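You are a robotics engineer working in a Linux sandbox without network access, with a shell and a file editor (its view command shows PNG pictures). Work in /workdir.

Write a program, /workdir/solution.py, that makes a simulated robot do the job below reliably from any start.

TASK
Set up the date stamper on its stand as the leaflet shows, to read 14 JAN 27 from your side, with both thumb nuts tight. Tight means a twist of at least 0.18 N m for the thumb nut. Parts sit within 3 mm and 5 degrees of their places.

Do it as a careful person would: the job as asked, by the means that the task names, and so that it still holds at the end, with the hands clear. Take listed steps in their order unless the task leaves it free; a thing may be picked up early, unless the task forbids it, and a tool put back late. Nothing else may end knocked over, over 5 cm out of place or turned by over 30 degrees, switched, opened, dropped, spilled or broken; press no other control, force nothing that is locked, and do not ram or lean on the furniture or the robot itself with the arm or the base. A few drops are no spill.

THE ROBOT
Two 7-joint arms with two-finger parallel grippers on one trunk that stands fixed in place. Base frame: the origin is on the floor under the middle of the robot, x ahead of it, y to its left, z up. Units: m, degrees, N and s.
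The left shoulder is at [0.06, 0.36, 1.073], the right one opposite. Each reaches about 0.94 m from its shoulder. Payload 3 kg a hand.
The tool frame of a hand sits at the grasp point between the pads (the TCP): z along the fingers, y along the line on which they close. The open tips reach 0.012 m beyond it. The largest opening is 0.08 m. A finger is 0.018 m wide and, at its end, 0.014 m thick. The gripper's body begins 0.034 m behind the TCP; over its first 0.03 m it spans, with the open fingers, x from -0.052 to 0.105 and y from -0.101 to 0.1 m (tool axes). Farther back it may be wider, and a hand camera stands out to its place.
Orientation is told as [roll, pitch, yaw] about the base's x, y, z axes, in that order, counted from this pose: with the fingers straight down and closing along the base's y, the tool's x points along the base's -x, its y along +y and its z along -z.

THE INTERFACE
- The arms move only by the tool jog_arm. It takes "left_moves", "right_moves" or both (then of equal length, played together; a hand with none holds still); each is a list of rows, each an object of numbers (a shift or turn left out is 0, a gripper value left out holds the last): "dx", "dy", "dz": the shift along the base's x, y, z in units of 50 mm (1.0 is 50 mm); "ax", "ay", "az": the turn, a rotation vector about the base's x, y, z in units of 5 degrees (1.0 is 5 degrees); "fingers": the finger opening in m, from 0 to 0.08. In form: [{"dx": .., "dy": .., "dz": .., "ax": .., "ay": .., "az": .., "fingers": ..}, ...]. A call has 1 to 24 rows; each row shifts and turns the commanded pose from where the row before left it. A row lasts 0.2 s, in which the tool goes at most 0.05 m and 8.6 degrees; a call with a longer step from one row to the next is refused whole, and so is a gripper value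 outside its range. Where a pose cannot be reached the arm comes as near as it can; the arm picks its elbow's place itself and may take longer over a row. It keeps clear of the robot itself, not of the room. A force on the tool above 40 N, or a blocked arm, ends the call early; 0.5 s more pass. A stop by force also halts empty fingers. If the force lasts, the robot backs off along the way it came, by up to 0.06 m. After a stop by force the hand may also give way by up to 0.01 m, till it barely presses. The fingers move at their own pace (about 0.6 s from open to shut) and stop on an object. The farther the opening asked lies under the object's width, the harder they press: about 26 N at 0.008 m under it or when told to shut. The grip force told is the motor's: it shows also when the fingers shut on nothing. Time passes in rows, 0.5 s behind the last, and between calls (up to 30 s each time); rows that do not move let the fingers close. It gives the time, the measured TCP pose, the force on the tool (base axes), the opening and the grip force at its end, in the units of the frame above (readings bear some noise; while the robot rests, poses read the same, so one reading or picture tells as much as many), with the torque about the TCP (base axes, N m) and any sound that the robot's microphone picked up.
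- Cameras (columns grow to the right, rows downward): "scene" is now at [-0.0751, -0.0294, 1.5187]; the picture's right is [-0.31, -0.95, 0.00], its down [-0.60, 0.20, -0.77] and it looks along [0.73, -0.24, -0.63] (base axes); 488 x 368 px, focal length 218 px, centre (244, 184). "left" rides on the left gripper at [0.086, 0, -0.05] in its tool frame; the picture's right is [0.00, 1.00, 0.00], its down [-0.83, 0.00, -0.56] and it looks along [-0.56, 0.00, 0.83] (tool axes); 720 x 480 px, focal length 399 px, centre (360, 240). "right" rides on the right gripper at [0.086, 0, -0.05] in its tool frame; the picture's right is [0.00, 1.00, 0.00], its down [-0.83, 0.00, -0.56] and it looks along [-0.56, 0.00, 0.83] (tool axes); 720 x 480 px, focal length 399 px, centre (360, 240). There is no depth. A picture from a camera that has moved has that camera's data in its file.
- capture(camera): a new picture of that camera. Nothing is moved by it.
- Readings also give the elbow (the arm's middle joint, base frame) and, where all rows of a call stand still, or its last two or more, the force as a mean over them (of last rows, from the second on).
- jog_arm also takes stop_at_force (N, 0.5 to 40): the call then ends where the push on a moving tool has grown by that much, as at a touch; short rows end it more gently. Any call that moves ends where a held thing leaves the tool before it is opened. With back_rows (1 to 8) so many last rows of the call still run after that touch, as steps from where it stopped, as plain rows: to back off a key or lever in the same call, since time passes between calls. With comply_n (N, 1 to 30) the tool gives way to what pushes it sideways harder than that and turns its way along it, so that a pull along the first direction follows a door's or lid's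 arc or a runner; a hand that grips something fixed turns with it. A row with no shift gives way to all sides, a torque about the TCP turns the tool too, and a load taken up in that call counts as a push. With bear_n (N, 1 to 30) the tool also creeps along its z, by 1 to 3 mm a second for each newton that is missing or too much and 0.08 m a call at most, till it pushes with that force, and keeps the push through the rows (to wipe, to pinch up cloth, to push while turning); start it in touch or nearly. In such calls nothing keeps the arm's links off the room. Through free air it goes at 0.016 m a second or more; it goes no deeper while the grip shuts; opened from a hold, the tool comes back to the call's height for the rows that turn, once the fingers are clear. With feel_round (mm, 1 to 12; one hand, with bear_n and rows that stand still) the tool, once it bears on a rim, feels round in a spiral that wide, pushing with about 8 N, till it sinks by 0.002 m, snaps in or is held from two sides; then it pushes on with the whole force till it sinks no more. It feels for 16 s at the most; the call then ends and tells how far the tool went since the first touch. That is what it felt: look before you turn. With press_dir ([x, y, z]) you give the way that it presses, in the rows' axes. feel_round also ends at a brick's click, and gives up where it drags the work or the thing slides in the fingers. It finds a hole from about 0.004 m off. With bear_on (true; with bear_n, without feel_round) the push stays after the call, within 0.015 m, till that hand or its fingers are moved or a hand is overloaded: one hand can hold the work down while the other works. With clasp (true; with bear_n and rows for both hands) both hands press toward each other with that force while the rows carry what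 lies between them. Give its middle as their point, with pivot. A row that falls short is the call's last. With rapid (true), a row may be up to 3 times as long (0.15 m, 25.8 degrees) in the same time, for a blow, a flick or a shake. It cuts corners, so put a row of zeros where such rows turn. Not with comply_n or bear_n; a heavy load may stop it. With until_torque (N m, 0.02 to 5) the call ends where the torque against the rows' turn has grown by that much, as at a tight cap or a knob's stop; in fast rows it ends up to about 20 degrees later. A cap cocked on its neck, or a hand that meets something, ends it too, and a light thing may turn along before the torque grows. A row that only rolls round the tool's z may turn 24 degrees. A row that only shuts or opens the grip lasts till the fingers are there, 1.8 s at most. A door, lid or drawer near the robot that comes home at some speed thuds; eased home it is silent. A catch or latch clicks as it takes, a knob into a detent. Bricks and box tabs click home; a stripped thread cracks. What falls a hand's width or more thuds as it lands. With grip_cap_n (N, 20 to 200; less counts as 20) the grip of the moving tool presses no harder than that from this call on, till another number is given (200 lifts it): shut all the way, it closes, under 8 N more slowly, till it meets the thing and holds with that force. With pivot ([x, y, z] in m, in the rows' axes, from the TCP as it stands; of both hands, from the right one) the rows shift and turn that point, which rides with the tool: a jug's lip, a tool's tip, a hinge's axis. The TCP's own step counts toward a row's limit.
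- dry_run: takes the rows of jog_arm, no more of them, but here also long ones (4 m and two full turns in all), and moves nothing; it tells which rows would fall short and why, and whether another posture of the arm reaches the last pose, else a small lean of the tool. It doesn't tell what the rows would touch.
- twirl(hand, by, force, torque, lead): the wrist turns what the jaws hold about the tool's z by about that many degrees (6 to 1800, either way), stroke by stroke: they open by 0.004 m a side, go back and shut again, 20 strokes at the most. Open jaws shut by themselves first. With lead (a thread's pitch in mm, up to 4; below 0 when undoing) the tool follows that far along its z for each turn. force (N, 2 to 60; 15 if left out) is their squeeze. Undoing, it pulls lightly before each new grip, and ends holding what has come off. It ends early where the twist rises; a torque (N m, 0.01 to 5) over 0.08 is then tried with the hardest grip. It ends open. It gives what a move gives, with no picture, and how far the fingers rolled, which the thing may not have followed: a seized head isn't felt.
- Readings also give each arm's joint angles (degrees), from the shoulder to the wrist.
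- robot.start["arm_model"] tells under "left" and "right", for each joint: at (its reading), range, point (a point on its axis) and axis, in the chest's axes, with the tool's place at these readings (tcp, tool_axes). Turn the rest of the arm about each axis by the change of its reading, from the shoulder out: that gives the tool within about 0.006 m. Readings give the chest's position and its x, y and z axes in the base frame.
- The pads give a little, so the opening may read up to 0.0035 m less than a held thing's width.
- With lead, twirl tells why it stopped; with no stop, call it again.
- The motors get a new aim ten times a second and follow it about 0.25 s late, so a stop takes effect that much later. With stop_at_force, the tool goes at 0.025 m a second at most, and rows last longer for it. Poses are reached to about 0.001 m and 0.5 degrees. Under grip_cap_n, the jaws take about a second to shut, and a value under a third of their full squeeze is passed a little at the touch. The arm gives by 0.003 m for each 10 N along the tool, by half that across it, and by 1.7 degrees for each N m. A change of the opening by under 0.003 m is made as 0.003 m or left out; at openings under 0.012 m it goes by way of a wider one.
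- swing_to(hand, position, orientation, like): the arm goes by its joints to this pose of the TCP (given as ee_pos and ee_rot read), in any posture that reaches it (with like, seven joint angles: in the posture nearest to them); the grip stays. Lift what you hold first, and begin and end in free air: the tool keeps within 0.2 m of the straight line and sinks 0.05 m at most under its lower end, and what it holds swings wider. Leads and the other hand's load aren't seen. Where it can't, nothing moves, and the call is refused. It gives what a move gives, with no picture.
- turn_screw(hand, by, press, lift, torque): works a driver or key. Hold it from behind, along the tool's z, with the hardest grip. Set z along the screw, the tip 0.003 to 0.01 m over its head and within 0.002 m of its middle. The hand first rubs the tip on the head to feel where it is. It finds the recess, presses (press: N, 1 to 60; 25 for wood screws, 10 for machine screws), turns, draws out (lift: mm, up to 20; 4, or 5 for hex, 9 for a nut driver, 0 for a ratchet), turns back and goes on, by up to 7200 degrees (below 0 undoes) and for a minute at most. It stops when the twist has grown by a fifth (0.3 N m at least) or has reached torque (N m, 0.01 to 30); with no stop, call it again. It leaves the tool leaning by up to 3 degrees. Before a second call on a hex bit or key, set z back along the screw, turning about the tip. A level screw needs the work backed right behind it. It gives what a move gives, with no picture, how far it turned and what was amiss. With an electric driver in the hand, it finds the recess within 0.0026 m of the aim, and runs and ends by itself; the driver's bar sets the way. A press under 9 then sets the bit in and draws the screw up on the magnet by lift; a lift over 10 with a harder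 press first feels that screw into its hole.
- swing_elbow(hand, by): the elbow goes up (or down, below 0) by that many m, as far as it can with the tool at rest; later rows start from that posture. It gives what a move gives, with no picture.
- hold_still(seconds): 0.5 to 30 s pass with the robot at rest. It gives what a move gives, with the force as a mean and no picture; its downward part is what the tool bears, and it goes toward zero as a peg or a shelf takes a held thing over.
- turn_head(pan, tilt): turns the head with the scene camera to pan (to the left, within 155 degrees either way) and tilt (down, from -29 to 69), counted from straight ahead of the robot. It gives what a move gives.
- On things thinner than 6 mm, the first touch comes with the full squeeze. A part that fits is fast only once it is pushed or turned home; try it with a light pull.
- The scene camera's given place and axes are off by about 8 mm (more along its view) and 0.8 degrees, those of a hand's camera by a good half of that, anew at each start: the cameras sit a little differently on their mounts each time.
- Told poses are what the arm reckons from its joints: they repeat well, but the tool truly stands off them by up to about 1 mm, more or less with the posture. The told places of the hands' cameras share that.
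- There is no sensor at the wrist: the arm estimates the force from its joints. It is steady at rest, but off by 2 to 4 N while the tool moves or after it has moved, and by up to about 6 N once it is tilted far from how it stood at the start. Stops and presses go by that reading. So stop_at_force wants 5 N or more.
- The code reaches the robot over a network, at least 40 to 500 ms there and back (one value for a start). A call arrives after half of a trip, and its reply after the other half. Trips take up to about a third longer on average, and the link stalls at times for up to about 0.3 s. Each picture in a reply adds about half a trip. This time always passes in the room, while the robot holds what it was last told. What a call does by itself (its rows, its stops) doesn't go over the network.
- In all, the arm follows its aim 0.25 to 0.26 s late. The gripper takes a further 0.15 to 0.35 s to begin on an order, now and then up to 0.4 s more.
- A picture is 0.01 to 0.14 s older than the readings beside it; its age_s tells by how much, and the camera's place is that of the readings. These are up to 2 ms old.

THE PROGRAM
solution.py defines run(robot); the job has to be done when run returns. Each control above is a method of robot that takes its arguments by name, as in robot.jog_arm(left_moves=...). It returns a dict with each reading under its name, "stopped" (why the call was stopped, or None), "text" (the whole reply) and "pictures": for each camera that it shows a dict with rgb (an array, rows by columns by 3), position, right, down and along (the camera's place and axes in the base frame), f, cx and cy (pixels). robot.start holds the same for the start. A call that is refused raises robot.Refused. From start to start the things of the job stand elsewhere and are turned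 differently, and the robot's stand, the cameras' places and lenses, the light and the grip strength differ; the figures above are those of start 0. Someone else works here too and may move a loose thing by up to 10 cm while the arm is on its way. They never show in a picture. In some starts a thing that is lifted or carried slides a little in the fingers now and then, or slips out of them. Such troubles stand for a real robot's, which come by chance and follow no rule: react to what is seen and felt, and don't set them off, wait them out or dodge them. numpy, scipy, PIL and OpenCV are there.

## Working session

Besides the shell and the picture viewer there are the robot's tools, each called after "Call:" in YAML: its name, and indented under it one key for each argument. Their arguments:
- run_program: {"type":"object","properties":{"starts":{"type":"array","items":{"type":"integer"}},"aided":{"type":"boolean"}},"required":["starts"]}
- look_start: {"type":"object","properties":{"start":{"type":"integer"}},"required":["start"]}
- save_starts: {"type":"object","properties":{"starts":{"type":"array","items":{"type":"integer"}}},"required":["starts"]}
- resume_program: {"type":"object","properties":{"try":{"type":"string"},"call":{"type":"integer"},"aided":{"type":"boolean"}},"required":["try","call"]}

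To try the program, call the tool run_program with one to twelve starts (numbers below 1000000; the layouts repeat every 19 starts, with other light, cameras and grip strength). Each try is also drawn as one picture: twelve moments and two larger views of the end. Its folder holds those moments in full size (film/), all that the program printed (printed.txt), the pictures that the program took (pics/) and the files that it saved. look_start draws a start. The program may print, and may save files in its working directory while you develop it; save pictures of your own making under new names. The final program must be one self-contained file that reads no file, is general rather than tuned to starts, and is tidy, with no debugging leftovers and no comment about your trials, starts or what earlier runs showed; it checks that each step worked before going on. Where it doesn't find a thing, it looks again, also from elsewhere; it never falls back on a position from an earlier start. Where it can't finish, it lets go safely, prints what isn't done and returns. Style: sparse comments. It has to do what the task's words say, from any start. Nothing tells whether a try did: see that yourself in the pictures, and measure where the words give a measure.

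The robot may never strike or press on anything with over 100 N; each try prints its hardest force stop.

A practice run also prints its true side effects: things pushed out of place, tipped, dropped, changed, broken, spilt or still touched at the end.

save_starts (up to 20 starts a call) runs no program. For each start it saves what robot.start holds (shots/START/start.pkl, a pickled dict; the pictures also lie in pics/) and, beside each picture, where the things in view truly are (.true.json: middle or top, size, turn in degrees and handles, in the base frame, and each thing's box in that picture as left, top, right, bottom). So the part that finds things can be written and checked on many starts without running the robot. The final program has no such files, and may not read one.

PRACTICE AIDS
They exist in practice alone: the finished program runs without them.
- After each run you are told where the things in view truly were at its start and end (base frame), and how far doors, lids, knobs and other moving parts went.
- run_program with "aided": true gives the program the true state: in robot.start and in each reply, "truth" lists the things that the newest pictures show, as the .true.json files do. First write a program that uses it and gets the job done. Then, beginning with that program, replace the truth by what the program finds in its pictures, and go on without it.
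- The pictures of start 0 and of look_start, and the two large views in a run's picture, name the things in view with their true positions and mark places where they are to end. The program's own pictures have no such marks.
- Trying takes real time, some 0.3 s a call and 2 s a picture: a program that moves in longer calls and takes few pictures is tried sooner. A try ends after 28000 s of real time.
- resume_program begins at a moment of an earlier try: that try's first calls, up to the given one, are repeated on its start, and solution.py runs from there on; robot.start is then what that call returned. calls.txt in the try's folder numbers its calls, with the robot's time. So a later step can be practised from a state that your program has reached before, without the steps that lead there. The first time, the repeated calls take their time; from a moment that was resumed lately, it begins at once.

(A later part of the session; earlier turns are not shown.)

Call:
run_program:
  starts: [7,8,9,10,11,12,13,14,15,16,17,18]

```text
start 7: the program ran to its end; ended at 500 s after 277 calls; force stops 0; side effects: none; picture: runs/023_start7/film.png
truly, at the start (base frame, m): stamp stand middle [0.736, -0.358, 0.747], turned -78.0 degrees; type frame middle [0.606, -0.346, 0.752], turned 78.0 degrees; month block middle [0.806, -0.029, 0.745], turned -29.0 degrees; day block middle [0.62, -0.075, 0.745], turned 91.0 degrees; year block middle [0.614, -0.135, 0.745], turned -16.0 degrees; stamp handle middle [0.717, -0.657, 0.757], turned 17.0 degrees; thumb nut middle [0.581, -0.482, 0.736], turned -7.0 degrees; thumb nut middle [0.675, -0.506, 0.736], turned -169.0 degrees; year block middle [0.672, -0.04, 0.753], turned -90.0 degrees; pressing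 arm middle [0.625, 0.196, 0.751], turned -90.0 degrees; timer knob middle [0.74, 0.12, 0.738], turned -55.0 degrees; month block middle [0.727, -0.095, 0.753], turned -90.0 degrees; type board middle [0.7, -0.095, 0.734], turned -90.0 degrees; day block middle [0.672, -0.15, 0.753], turned -90.0 degrees; hinge pin middle [0.749, 0.21, 0.755], turned -90.0 degrees; pin rest middle [0.749, 0.21, 0.743], turned -90.0 degrees
truly, at the end (base frame, m): stamp stand middle [0.736, -0.358, 0.747], turned -78.0 degrees; type frame middle [0.625, -0.311, 0.752], turned 71.0 degrees; month block middle [0.625, -0.31, 0.745], turned 70.0 degrees; day block middle [0.616, -0.338, 0.745], turned 72.0 degrees; year block middle [0.649, -0.391, 0.745], turned 40.0 degrees; stamp handle middle [0.717, -0.657, 0.757], turned 17.0 degrees; thumb nut middle [0.581, -0.482, 0.736], turned -7.0 degrees; thumb nut middle [0.675, -0.506, 0.736], turned -169.0 degrees; heating strip middle [0.62, 0.455, 0.748], turned -90.0 degrees; strip rest middle [0.62, 0.455, 0.738], turned -90.0 degrees; insulating bar middle [0.615, 0.665, 0.736], turned -90.0 degrees; pressing arm middle [0.625, 0.196, 0.751], turned -90.0 degrees; sealing machine body middle [0.76, 0.41, 0.781], turned -90.0 degrees
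Looking again: the month has moved
Looking again: the frame has moved
Looking again: the frame has slipped in the fingers
Looking again: not found: month
Looking again: the arm was stopped (stopped in row 4 (right hand): the held thing left the tool; the commanded pose is now the measured one)
Not done: the frame is not seated; the day is not seated; the month is not seated; the year is not seated; the handle is not seated; the first nut is not seated; the second nut is not seated; the first nut is not tight; the second nut is not tight

start 8: the program did not end by itself; ended at 27 s after 18 calls; force stops 0; side effects: none; picture: runs/023_start8/film.png
truly, at the start (base frame, m): stamp stand middle [0.733, -0.363, 0.747], turned -70.0 degrees; type frame middle [0.613, -0.284, 0.752], turned -89.0 degrees; month block middle [0.777, -0.078, 0.745], turned 79.0 degrees; day block middle [0.672, -0.23, 0.745], turned 8.0 degrees; year block middle [0.776, 0.036, 0.745], turned 36.0 degrees; stamp handle middle [0.768, -0.63, 0.757], turned -166.0 degrees; thumb nut middle [0.699, -0.51, 0.736], turned 44.0 degrees; thumb nut middle [0.749, -0.542, 0.736], turned 77.0 degrees; pressing arm middle [0.625, 0.196, 0.751], turned -90.0 degrees; year block middle [0.672, -0.04, 0.753], turned -90.0 degrees; timer knob middle [0.74, 0.12, 0.738], turned -55.0 degrees; day block middle [0.672, -0.15, 0.753], turned -90.0 degrees; hinge pin middle [0.749, 0.21, 0.755], turned -90.0 degrees; type board middle [0.7, -0.095, 0.734], turned -90.0 degrees; month block middle [0.727, -0.095, 0.753], turned -90.0 degrees; pin rest middle [0.749, 0.21, 0.743], turned -90.0 degrees
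truly, at the end (base frame, m): stamp stand middle [0.733, -0.363, 0.747], turned -70.0 degrees; type frame middle [0.613, -0.284, 0.752], turned -89.0 degrees; month block middle [0.777, -0.078, 0.745], turned 79.0 degrees; day block middle [0.672, -0.23, 0.745], turned 8.0 degrees; year block middle [0.776, 0.036, 0.745], turned 36.0 degrees; stamp handle middle [0.768, -0.63, 0.757], turned -166.0 degrees; thumb nut middle [0.699, -0.51, 0.736], turned 44.0 degrees; thumb nut middle [0.749, -0.542, 0.736], turned 77.0 degrees; leaflet middle [0.927, -0.329, 0.863], turned -92.0 degrees; day block middle [0.672, -0.15, 0.753], turned -90.0 degrees; month block middle [0.727, -0.095, 0.753], turned -90.0 degrees; heating strip middle [0.62, 0.455, 0.748], turned -90.0 degrees; type board middle [0.7, -0.095, 0.734], turned -90.0 degrees; strip rest middle [0.62, 0.455, 0.738], turned -90.0 degrees; year block middle [0.672, -0.04, 0.753], turned -90.0 degrees; insulating bar middle [0.615, 0.665, 0.736], turned -90.0 degrees

start 9: the program ran to its end; ended at 873 s after 530 calls; force stops 0; side effects: none; picture: runs/023_start9/film.png
truly, at the start (base frame, m): stamp stand middle [0.771, -0.293, 0.747], turned -95.0 degrees; type frame middle [0.671, -0.336, 0.752], turned 97.0 degrees; month block middle [0.585, -0.183, 0.745], turned 141.0 degrees; day block middle [0.744, 0.014, 0.753], turned -46.0 degrees; year block middle [0.845, -0.049, 0.745], turned -169.0 degrees; stamp handle middle [0.744, -0.57, 0.757], turned -80.0 degrees; thumb nut middle [0.737, -0.428, 0.736], turned -130.0 degrees; thumb nut middle [0.67, -0.615, 0.736], turned -60.0 degrees; year block middle [0.666, -0.028, 0.753], turned -80.0 degrees; month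 block middle [0.729, -0.073, 0.753], turned -80.0 degrees; day block middle [0.685, -0.137, 0.753], turned -80.0 degrees; type board middle [0.702, -0.078, 0.734], turned -80.0 degrees; timer knob middle [0.74, 0.12, 0.738], turned -55.0 degrees; pressing arm middle [0.625, 0.196, 0.751], turned -90.0 degrees; hinge pin middle [0.749, 0.21, 0.755], turned -90.0 degrees; pin rest middle [0.749, 0.21, 0.743], turned -90.0 degrees
truly, at the end (base frame, m): stamp stand middle [0.771, -0.293, 0.747], turned -95.0 degrees; type frame middle [0.771, -0.293, 0.782], turned -95.0 degrees; month block middle [0.771, -0.293, 0.771], turned -96.0 degrees; day block middle [0.774, -0.264, 0.771], turned -96.0 degrees; year block middle [0.768, -0.322, 0.771], turned -95.0 degrees; stamp handle middle [0.771, -0.293, 0.814], turned 84.0 degrees; thumb nut middle [0.777, -0.233, 0.799], turned -56.0 degrees; thumb nut middle [0.765, -0.353, 0.799], turned 16.0 degrees; heating strip middle [0.62, 0.455, 0.748], turned -90.0 degrees; strip rest middle [0.62, 0.455, 0.738], turned -90.0 degrees; insulating bar middle [0.615, 0.665, 0.736], turned -90.0 degrees; pressing arm middle [0.625, 0.196, 0.751], turned -90.0 degrees; sealing machine body middle [0.76, 0.41, 0.781], turned -90.0 degrees
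Looking again: the frame is not where it was
Looking again: the frame does not go home
Looking again: the frame is not where it was
The stamper is set up, and both nuts are tight.

start 10: the program ran to its end; ended at 978 s after 471 calls; force stops 0; side effects: none; picture: runs/023_start10/film.png
truly, at the start (base frame, m): stamp stand middle [0.731, -0.31, 0.747], turned -73.0 degrees; type frame middle [0.621, -0.318, 0.752], turned -83.0 degrees; month block middle [0.822, 0.018, 0.745], turned -44.0 degrees; day block middle [0.624, 0.025, 0.745], turned 102.0 degrees; year block middle [0.596, -0.174, 0.745], turned -136.0 degrees; stamp handle middle [0.73, -0.57, 0.757], turned -67.0 degrees; thumb nut middle [0.641, -0.52, 0.736], turned -57.0 degrees; thumb nut middle [0.609, -0.574, 0.736], turned 176.0 degrees; year block middle [0.672, -0.04, 0.753], turned -90.0 degrees; month block middle [0.727, -0.095, 0.753], turned -90.0 degrees; timer knob middle [0.74, 0.12, 0.738], turned -55.0 degrees; type board middle [0.7, -0.095, 0.734], turned -90.0 degrees; pressing arm middle [0.625, 0.196, 0.751], turned -90.0 degrees; day block middle [0.672, -0.15, 0.753], turned -90.0 degrees; hinge pin middle [0.749, 0.21, 0.755], turned -90.0 degrees; pin rest middle [0.749, 0.21, 0.743], turned -90.0 degrees
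truly, at the end (base frame, m): stamp stand middle [0.731, -0.31, 0.747], turned -73.0 degrees; type frame middle [0.731, -0.309, 0.782], turned 107.0 degrees; month block middle [0.731, -0.309, 0.772], turned -73.0 degrees; day block middle [0.723, -0.281, 0.771], turned -73.0 degrees; year block middle [0.74, -0.338, 0.771], turned -73.0 degrees; stamp handle middle [0.732, -0.309, 0.814], turned -73.0 degrees; thumb nut middle [0.714, -0.252, 0.8], turned -134.0 degrees; thumb nut middle [0.749, -0.367, 0.799], turned -136.0 degrees; heating strip middle [0.62, 0.455, 0.748], turned -90.0 degrees; strip rest middle [0.62, 0.455, 0.738], turned -90.0 degrees; pressing arm middle [0.625, 0.196, 0.751], turned -90.0 degrees; sealing machine body middle [0.76, 0.41, 0.781], turned -90.0 degrees
Looking again: there is no way to take the month to its place
The stamper is set up, and both nuts are tight.

start 11: the program ran to its end; ended at 775 s after 484 calls; force stops 1, the hardest at 40 N; side effects: none; picture: runs/023_start11/film.png
truly, at the start (base frame, m): stamp stand middle [0.737, -0.348, 0.747], turned -67.0 degrees; type frame middle [0.617, -0.273, 0.752], turned -95.0 degrees; month block middle [0.678, 0.081, 0.745], turned -139.0 degrees; day block middle [0.819, -0.035, 0.745], turned 169.0 degrees; year block middle [0.803, -0.138, 0.745], turned -44.0 degrees; stamp handle middle [0.814, -0.645, 0.757], turned -136.0 degrees; thumb nut middle [0.729, -0.491, 0.736], turned -16.0 degrees; thumb nut middle [0.744, -0.543, 0.736], turned 50.0 degrees; pressing arm middle [0.625, 0.196, 0.751], turned -90.0 degrees; year block middle [0.672, -0.04, 0.753], turned -90.0 degrees; timer knob middle [0.74, 0.12, 0.738], turned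 -55.0 degrees; day block middle [0.672, -0.15, 0.753], turned -90.0 degrees; hinge pin middle [0.749, 0.21, 0.755], turned -90.0 degrees; type board middle [0.7, -0.095, 0.734], turned -90.0 degrees; month block middle [0.727, -0.095, 0.753], turned -90.0 degrees; pin rest middle [0.749, 0.21, 0.743], turned -90.0 degrees
truly, at the end (base frame, m): stamp stand middle [0.737, -0.348, 0.747], turned -67.0 degrees; type frame middle [0.738, -0.348, 0.782], turned 113.0 degrees; month block middle [0.738, -0.348, 0.771], turned -67.0 degrees; day block middle [0.726, -0.321, 0.771], turned -67.0 degrees; year block middle [0.749, -0.375, 0.771], turned -67.0 degrees; stamp handle middle [0.738, -0.347, 0.814], turned 113.0 degrees; thumb nut middle [0.761, -0.403, 0.799], turned 51.0 degrees; thumb nut middle [0.714, -0.293, 0.799], turned -174.0 degrees; heating strip middle [0.62, 0.455, 0.748], turned -90.0 degrees; strip rest middle [0.62, 0.455, 0.738], turned -90.0 degrees; insulating bar middle [0.615, 0.665, 0.736], turned -90.0 degrees; pressing arm middle [0.625, 0.196, 0.751], turned -90.0 degrees; sealing machine body middle [0.76, 0.41, 0.781], turned -90.0 degrees
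Looking again: the fingers missed the frame
The stamper is set up, and both nuts are tight.

start 12: the program ran to its end; ended at 741 s after 433 calls; force stops 0; side effects: none; picture: runs/023_start12/film.png
truly, at the start (base frame, m): stamp stand middle [0.82, -0.373, 0.747], turned -84.0 degrees; type frame middle [0.684, -0.413, 0.752], turned -86.0 degrees; month block middle [0.742, -0.384, 0.745], turned 85.0 degrees; day block middle [0.677, -0.307, 0.745], turned -145.0 degrees; year block middle [0.643, -0.103, 0.745], turned -58.0 degrees; stamp handle middle [0.687, -0.694, 0.757], turned 97.0 degrees; thumb nut middle [0.733, -0.272, 0.736], turned -170.0 degrees; thumb nut middle [0.628, -0.522, 0.736], turned -159.0 degrees; year block middle [0.722, -0.09, 0.753], turned -90.0 degrees; pressing arm middle [0.675, 0.146, 0.751], turned -90.0 degrees; month block middle [0.777, -0.145, 0.753], turned -90.0 degrees; day block middle [0.722, -0.2, 0.753], turned -90.0 degrees; type board middle [0.75, -0.145, 0.734], turned -90.0 degrees; timer knob middle [0.79, 0.07, 0.738], turned -55.0 degrees; hinge pin middle [0.799, 0.16, 0.755], turned -90.0 degrees; pin rest middle [0.799, 0.16, 0.743], turned -90.0 degrees
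truly, at the end (base frame, m): stamp stand middle [0.82, -0.373, 0.747], turned -84.0 degrees; type frame middle [0.821, -0.373, 0.782], turned 96.0 degrees; month block middle [0.821, -0.372, 0.772], turned -84.0 degrees; day block middle [0.818, -0.343, 0.771], turned -84.0 degrees; year block middle [0.824, -0.402, 0.771], turned -84.0 degrees; stamp handle middle [0.821, -0.372, 0.814], turned 96.0 degrees; thumb nut middle [0.815, -0.313, 0.8], turned 89.0 degrees; thumb nut middle [0.827, -0.432, 0.799], turned -142.0 degrees; heating strip middle [0.67, 0.405, 0.748], turned -90.0 degrees; strip rest middle [0.67, 0.405, 0.738], turned -90.0 degrees; insulating bar middle [0.665, 0.615, 0.736], turned -90.0 degrees
Looking again: the frame is not where it was
The stamper is set up, and both nuts are tight.

start 13: the program ran to its end; ended at 802 s after 475 calls; force stops 1, the hardest at 40 N; side effects: none; picture: runs/023_start13/film.png
truly, at the start (base frame, m): stamp stand middle [0.673, -0.345, 0.747], turned -82.0 degrees; type frame middle [0.735, -0.584, 0.752], turned 149.0 degrees; month block middle [0.789, -0.225, 0.745], turned -101.0 degrees; day block middle [0.819, 0.001, 0.745], turned -151.0 degrees; year block middle [0.823, -0.121, 0.745], turned -142.0 degrees; stamp handle middle [0.765, -0.401, 0.757], turned -96.0 degrees; thumb nut middle [0.588, -0.256, 0.736], turned -93.0 degrees; thumb nut middle [0.696, -0.696, 0.736], turned -37.0 degrees; pressing arm middle [0.625, 0.146, 0.751], turned -90.0 degrees; year block middle [0.672, -0.09, 0.753], turned -90.0 degrees; timer knob middle [0.74, 0.07, 0.738], turned -55.0 degrees; hinge pin middle [0.749, 0.16, 0.755], turned -90.0 degrees; day block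 middle [0.672, -0.2, 0.753], turned -90.0 degrees; pin rest middle [0.749, 0.16, 0.743], turned -90.0 degrees; type board middle [0.7, -0.145, 0.734], turned -90.0 degrees; month block middle [0.727, -0.145, 0.753], turned -90.0 degrees
truly, at the end (base frame, m): stamp stand middle [0.673, -0.345, 0.747], turned -82.0 degrees; type frame middle [0.672, -0.344, 0.782], turned -82.0 degrees; month block middle [0.672, -0.344, 0.771], turned -83.0 degrees; day block middle [0.669, -0.315, 0.771], turned -82.0 degrees; year block middle [0.676, -0.374, 0.771], turned -83.0 degrees; stamp handle middle [0.673, -0.344, 0.814], turned -82.0 degrees; thumb nut middle [0.68, -0.404, 0.799], turned -73.0 degrees; thumb nut middle [0.664, -0.285, 0.8], turned 176.0 degrees; heating strip middle [0.62, 0.405, 0.748], turned -90.0 degrees; strip rest middle [0.62, 0.405, 0.738], turned -90.0 degrees; insulating bar middle [0.615, 0.615, 0.736], turned -90.0 degrees; sealing machine body middle [0.76, 0.36, 0.781], turned -90.0 degrees
The stamper is set up, and both nuts are tight.

start 14: the program did not end by itself; ended at 30 s after 18 calls; force stops 0; side effects: none; picture: runs/023_start14/film.png
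truly, at the start (base frame, m): stamp stand middle [0.756, -0.347, 0.747], turned -98.0 degrees; type frame middle [0.635, -0.381, 0.752], turned 118.0 degrees; month block middle [0.603, -0.062, 0.745], turned 9.0 degrees; day block middle [0.836, -0.016, 0.745], turned -11.0 degrees; year block middle [0.8, -0.194, 0.745], turned 137.0 degrees; stamp handle middle [0.634, -0.537, 0.757], turned -40.0 degrees; thumb nut middle [0.603, -0.219, 0.736], turned 19.0 degrees; thumb nut middle [0.688, -0.657, 0.736], turned -53.0 degrees; year block middle [0.672, -0.04, 0.753], turned -90.0 degrees; month block middle [0.727, -0.095, 0.753], turned -90.0 degrees; type board middle [0.7, -0.095, 0.734], turned -90.0 degrees; pressing arm middle [0.625, 0.196, 0.751], turned -90.0 degrees; day block middle [0.672, -0.15, 0.753], turned -90.0 degrees; timer knob middle [0.74, 0.12, 0.738], turned -55.0 degrees; hinge pin middle [0.749, 0.21, 0.755], turned -90.0 degrees; pin rest middle [0.749, 0.21, 0.743], turned -90.0 degrees
truly, at the end (base frame, m): stamp stand middle [0.756, -0.347, 0.747], turned -98.0 degrees; type frame middle [0.635, -0.381, 0.752], turned 118.0 degrees; month block middle [0.603, -0.062, 0.745], turned 9.0 degrees; day block middle [0.836, -0.016, 0.745], turned -11.0 degrees; year block middle [0.8, -0.194, 0.745], turned 137.0 degrees; stamp handle middle [0.634, -0.537, 0.757], turned -40.0 degrees; thumb nut middle [0.603, -0.219, 0.736], turned 19.0 degrees; thumb nut middle [0.688, -0.657, 0.736], turned -53.0 degrees; leaflet middle [0.934, -0.31, 0.863], turned -90.0 degrees; day block middle [0.672, -0.15, 0.753], turned -90.0 degrees; month block middle [0.727, -0.095, 0.753], turned -90.0 degrees; heating strip middle [0.62,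 0.455, 0.748], turned -90.0 degrees; type board middle [0.7, -0.095, 0.734], turned -90.0 degrees; strip rest middle [0.62, 0.455, 0.738], turned -90.0 degrees; year block middle [0.672, -0.04, 0.753], turned -90.0 degrees; insulating bar middle [0.615, 0.665, 0.736], turned -90.0 degrees

start 15: the program did not end by itself; ended at 28 s after 18 calls; force stops 0; side effects: none; picture: runs/023_start15/film.png
truly, at the start (base frame, m): stamp stand middle [0.768, -0.326, 0.747], turned -90.0 degrees; type frame middle [0.6, -0.367, 0.752], turned -91.0 degrees; month block middle [0.855, 0.009, 0.745], turned 9.0 degrees; day block middle [0.781, -0.166, 0.745], turned 146.0 degrees; year block middle [0.661, -0.251, 0.745], turned -59.0 degrees; stamp handle middle [0.692, -0.635, 0.757], turned 89.0 degrees; thumb nut middle [0.679, -0.373, 0.736], turned 9.0 degrees; thumb nut middle [0.769, -0.49, 0.736], turned -19.0 degrees; year block middle [0.672, -0.04, 0.753], turned -90.0 degrees; pressing arm middle [0.625, 0.196, 0.751], turned -90.0 degrees; month block middle [0.727, -0.095, 0.753], turned -90.0 degrees; day block middle [0.672, -0.15, 0.753], turned -90.0 degrees; type board middle [0.7, -0.095, 0.734], turned -90.0 degrees; timer knob middle [0.74, 0.12, 0.738], turned -55.0 degrees; hinge pin middle [0.749, 0.21, 0.755], turned -90.0 degrees; pin rest middle [0.749, 0.21, 0.743], turned -90.0 degrees
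truly, at the end (base frame, m): stamp stand middle [0.768, -0.326, 0.747], turned -90.0 degrees; type frame middle [0.6, -0.367, 0.752], turned -91.0 degrees; month block middle [0.855, 0.009, 0.745], turned 9.0 degrees; day block middle [0.781, -0.166, 0.745], turned 146.0 degrees; year block middle [0.661, -0.251, 0.745], turned -59.0 degrees; stamp handle middle [0.692, -0.635, 0.757], turned 89.0 degrees; thumb nut middle [0.679, -0.373, 0.736], turned 9.0 degrees; thumb nut middle [0.769, -0.49, 0.736], turned -19.0 degrees; leaflet middle [0.937, -0.331, 0.863], turned -92.0 degrees; day block middle [0.672, -0.15, 0.753], turned -90.0 degrees; month block middle [0.727, -0.095, 0.753], turned -90.0 degrees; heating strip middle [0.62, 0.455, 0.748], turned -90.0 degrees; type board middle [0.7, -0.095, 0.734], turned -90.0 degrees; strip rest middle [0.62, 0.455, 0.738], turned -90.0 degrees; year block middle [0.672, -0.04, 0.753], turned -90.0 degrees; insulating bar middle [0.615, 0.665, 0.736], turned -90.0 degrees

start 16: the program ran to its end; ended at 807 s after 450 calls; force stops 1, the hardest at 40 N; side effects: none; picture: runs/023_start16/film.png
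truly, at the start (base frame, m): stamp stand middle [0.751, -0.354, 0.747], turned -87.0 degrees; type frame middle [0.64, -0.333, 0.752], turned 114.0 degrees; month block middle [0.713, 0.037, 0.753], turned 99.0 degrees; day block middle [0.747, -0.159, 0.745], turned 179.0 degrees; year block middle [0.69, -0.176, 0.745], turned -54.0 degrees; stamp handle middle [0.913, -0.577, 0.757], turned -118.0 degrees; thumb nut middle [0.625, -0.476, 0.736], turned -84.0 degrees; thumb nut middle [0.708, -0.523, 0.736], turned -63.0 degrees; year block middle [0.665, 0.003, 0.753], turned -82.0 degrees; month block middle [0.727, -0.043, 0.753], turned -82.0 degrees; day block middle [0.681, -0.106, 0.753], turned -82.0 degrees; type board middle [0.7, -0.047, 0.734], turned -82.0 degrees; timer knob middle [0.74, 0.12, 0.738], turned -55.0 degrees; pressing arm middle [0.625, 0.196, 0.751], turned -90.0 degrees; hinge pin middle [0.749, 0.21, 0.755], turned -90.0 degrees; pin rest middle [0.749, 0.21, 0.743], turned -90.0 degrees
truly, at the end (base frame, m): stamp stand middle [0.751, -0.354, 0.747], turned -87.0 degrees; type frame middle [0.751, -0.354, 0.782], turned -87.0 degrees; month block middle [0.751, -0.353, 0.772], turned -87.0 degrees; day block middle [0.75, -0.324, 0.771], turned -87.0 degrees; year block middle [0.753, -0.383, 0.771], turned -87.0 degrees; stamp handle middle [0.752, -0.354, 0.814], turned 93.0 degrees; thumb nut middle [0.754, -0.414, 0.799], turned -104.0 degrees; thumb nut middle [0.748, -0.294, 0.8], turned 179.0 degrees; heating strip middle [0.62, 0.455, 0.748], turned -90.0 degrees; strip rest middle [0.62, 0.455, 0.738], turned -90.0 degrees; insulating bar middle [0.615, 0.665, 0.736], turned -90.0 degrees; pressing arm middle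 [0.625, 0.196, 0.751], turned -90.0 degrees; sealing machine body middle [0.76, 0.41, 0.781], turned -90.0 degrees
The stamper is set up, and both nuts are tight.

start 17: the program did not end by itself; ended at 27 s after 18 calls; force stops 0; side effects: none; picture: runs/023_start17/film.png
truly, at the start (base frame, m): stamp stand middle [0.673, -0.436, 0.747], turned 83.0 degrees; type frame middle [0.589, -0.185, 0.752], turned 76.0 degrees; month block middle [0.84, -0.006, 0.745], turned -70.0 degrees; day block middle [0.595, -0.019, 0.745], turned -55.0 degrees; year block middle [0.703, -0.263, 0.745], turned 17.0 degrees; stamp handle middle [0.84, -0.553, 0.757], turned -6.0 degrees; thumb nut middle [0.589, -0.506, 0.736], turned 154.0 degrees; thumb nut middle [0.692, -0.653, 0.736], turned -111.0 degrees; year block middle [0.672, -0.04, 0.753], turned -90.0 degrees; pressing arm middle [0.625, 0.196, 0.751], turned -90.0 degrees; day block middle [0.672, -0.15, 0.753], turned -90.0 degrees; month block middle [0.727, -0.095, 0.753], turned -90.0 degrees; type board middle [0.7, -0.095, 0.734], turned -90.0 degrees; timer knob middle [0.74, 0.12, 0.738], turned -55.0 degrees; hinge pin middle [0.749, 0.21, 0.755], turned -90.0 degrees; pin rest middle [0.749, 0.21, 0.743], turned -90.0 degrees
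truly, at the end (base frame, m): stamp stand middle [0.673, -0.436, 0.747], turned 83.0 degrees; type frame middle [0.589, -0.185, 0.752], turned 76.0 degrees; month block middle [0.84, -0.006, 0.745], turned -70.0 degrees; day block middle [0.595, -0.019, 0.745], turned -55.0 degrees; year block middle [0.703, -0.263, 0.745], turned 17.0 degrees; stamp handle middle [0.84, -0.553, 0.757], turned -6.0 degrees; thumb nut middle [0.589, -0.506, 0.736], turned 154.0 degrees; thumb nut middle [0.692, -0.653, 0.736], turned -111.0 degrees; leaflet middle [0.895, -0.287, 0.863], turned -90.0 degrees; day block middle [0.672, -0.15, 0.753], turned -90.0 degrees; month block middle [0.727, -0.095, 0.753], turned -90.0 degrees; heating strip middle [0.62, 0.455, 0.748], turned -90.0 degrees; type board middle [0.7, -0.095, 0.734], turned -90.0 degrees; strip rest middle [0.62, 0.455, 0.738], turned -90.0 degrees; year block middle [0.672, -0.04, 0.753], turned -90.0 degrees; insulating bar middle [0.615, 0.665, 0.736], turned -90.0 degrees

start 18: the program ran to its end; ended at 263 s after 90 calls; force stops 0; side effects: none; picture: runs/023_start18/film.png
truly, at the start (base frame, m): stamp stand middle [0.776, -0.299, 0.747], turned -92.0 degrees; type frame middle [0.633, -0.271, 0.752], turned 165.0 degrees; month block middle [0.831, -0.019, 0.745], turned 101.0 degrees; day block middle [0.594, -0.081, 0.745], turned 94.0 degrees; year block middle [0.681, -0.056, 0.753], turned -86.0 degrees; stamp handle middle [0.709, -0.641, 0.757], turned 28.0 degrees; thumb nut middle [0.611, -0.411, 0.736], turned -31.0 degrees; thumb nut middle [0.734, -0.44, 0.736], turned 51.0 degrees; year block middle [0.663, -0.011, 0.753], turned -88.0 degrees; day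 block middle [0.667, -0.121, 0.753], turned -88.0 degrees; month block middle [0.72, -0.065, 0.753], turned -88.0 degrees; type board middle [0.693, -0.065, 0.734], turned -88.0 degrees; pressing arm middle [0.625, 0.196, 0.751], turned -90.0 degrees; timer knob middle [0.74, 0.12, 0.738], turned -55.0 degrees; hinge pin middle [0.749, 0.21, 0.755], turned -90.0 degrees; pin rest middle [0.749, 0.21, 0.743], turned -90.0 degrees
truly, at the end (base frame, m): stamp stand middle [0.776, -0.299, 0.747], turned -92.0 degrees; type frame middle [0.633, -0.271, 0.752], turned 165.0 degrees; month block middle [0.831, -0.019, 0.745], turned 101.0 degrees; day block middle [0.594, -0.081, 0.745], turned 94.0 degrees; year block middle [0.681, -0.056, 0.753], turned -86.0 degrees; stamp handle middle [0.709, -0.641, 0.757], turned 28.0 degrees; thumb nut middle [0.611, -0.411, 0.736], turned -31.0 degrees; thumb nut middle [0.734, -0.44, 0.736], turned 51.0 degrees; heating strip middle [0.62, 0.455, 0.748], turned -90.0 degrees; strip rest middle [0.62, 0.455, 0.738], turned -90.0 degrees; insulating bar middle [0.615, 0.665, 0.736], turned -90.0 degrees; pressing arm middle [0.625, 0.196, 0.751], turned -90.0 degrees; sealing machine body middle [0.76, 0.41, 0.781], turned -90.0 degrees
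Looking again: there is no way to take the frame to its place
Looking again: there is no way to take the frame to its place
Looking again: there is no way to take the frame to its place
Looking again: there is no way to take the frame to its place
Looking again: there is no way to take the frame to its place
Not done: the frame is not seated; the day is not seated; the month is not seated; the year is not seated; the handle is not seated; the first nut is not seated; the second nut is not seated; the first nut is not tight; the second nut is not tight
```

```bash
cd /workdir; ls; ls runs | tail -30; wc -l work/src/*.py; free -m; nproc
```

```text
pics
runs
shots
solution.py
start0
work
010_start0
011_start0
012_start0
013_start0
014_start0
015_start0
016_start0
017_start0
018_start0
019_start0
020_start1
020_start2
020_start3
020_start4
020_start5
020_start6
021_start6
022_start6
023_start10
023_start11
023_start12
023_start13
023_start14
023_start15
023_start16
023_start17
023_start18
023_start7
023_start8
023_start9
  177 work/src/a_geom.py
  104 work/src/b_parts.py
  173 work/src/c_fit.py
  164 work/src/d_find.py
  223 work/src/e_scene.py
  171 work/src/f_plan.py
  111 work/src/g_hand.py
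  430 work/src/h_job.py
 1553 total
               total        used        free      shared  buff/cache   available
Mem:            3984         351        2969          13         889        3632
Swap:              0           0           0
2
```

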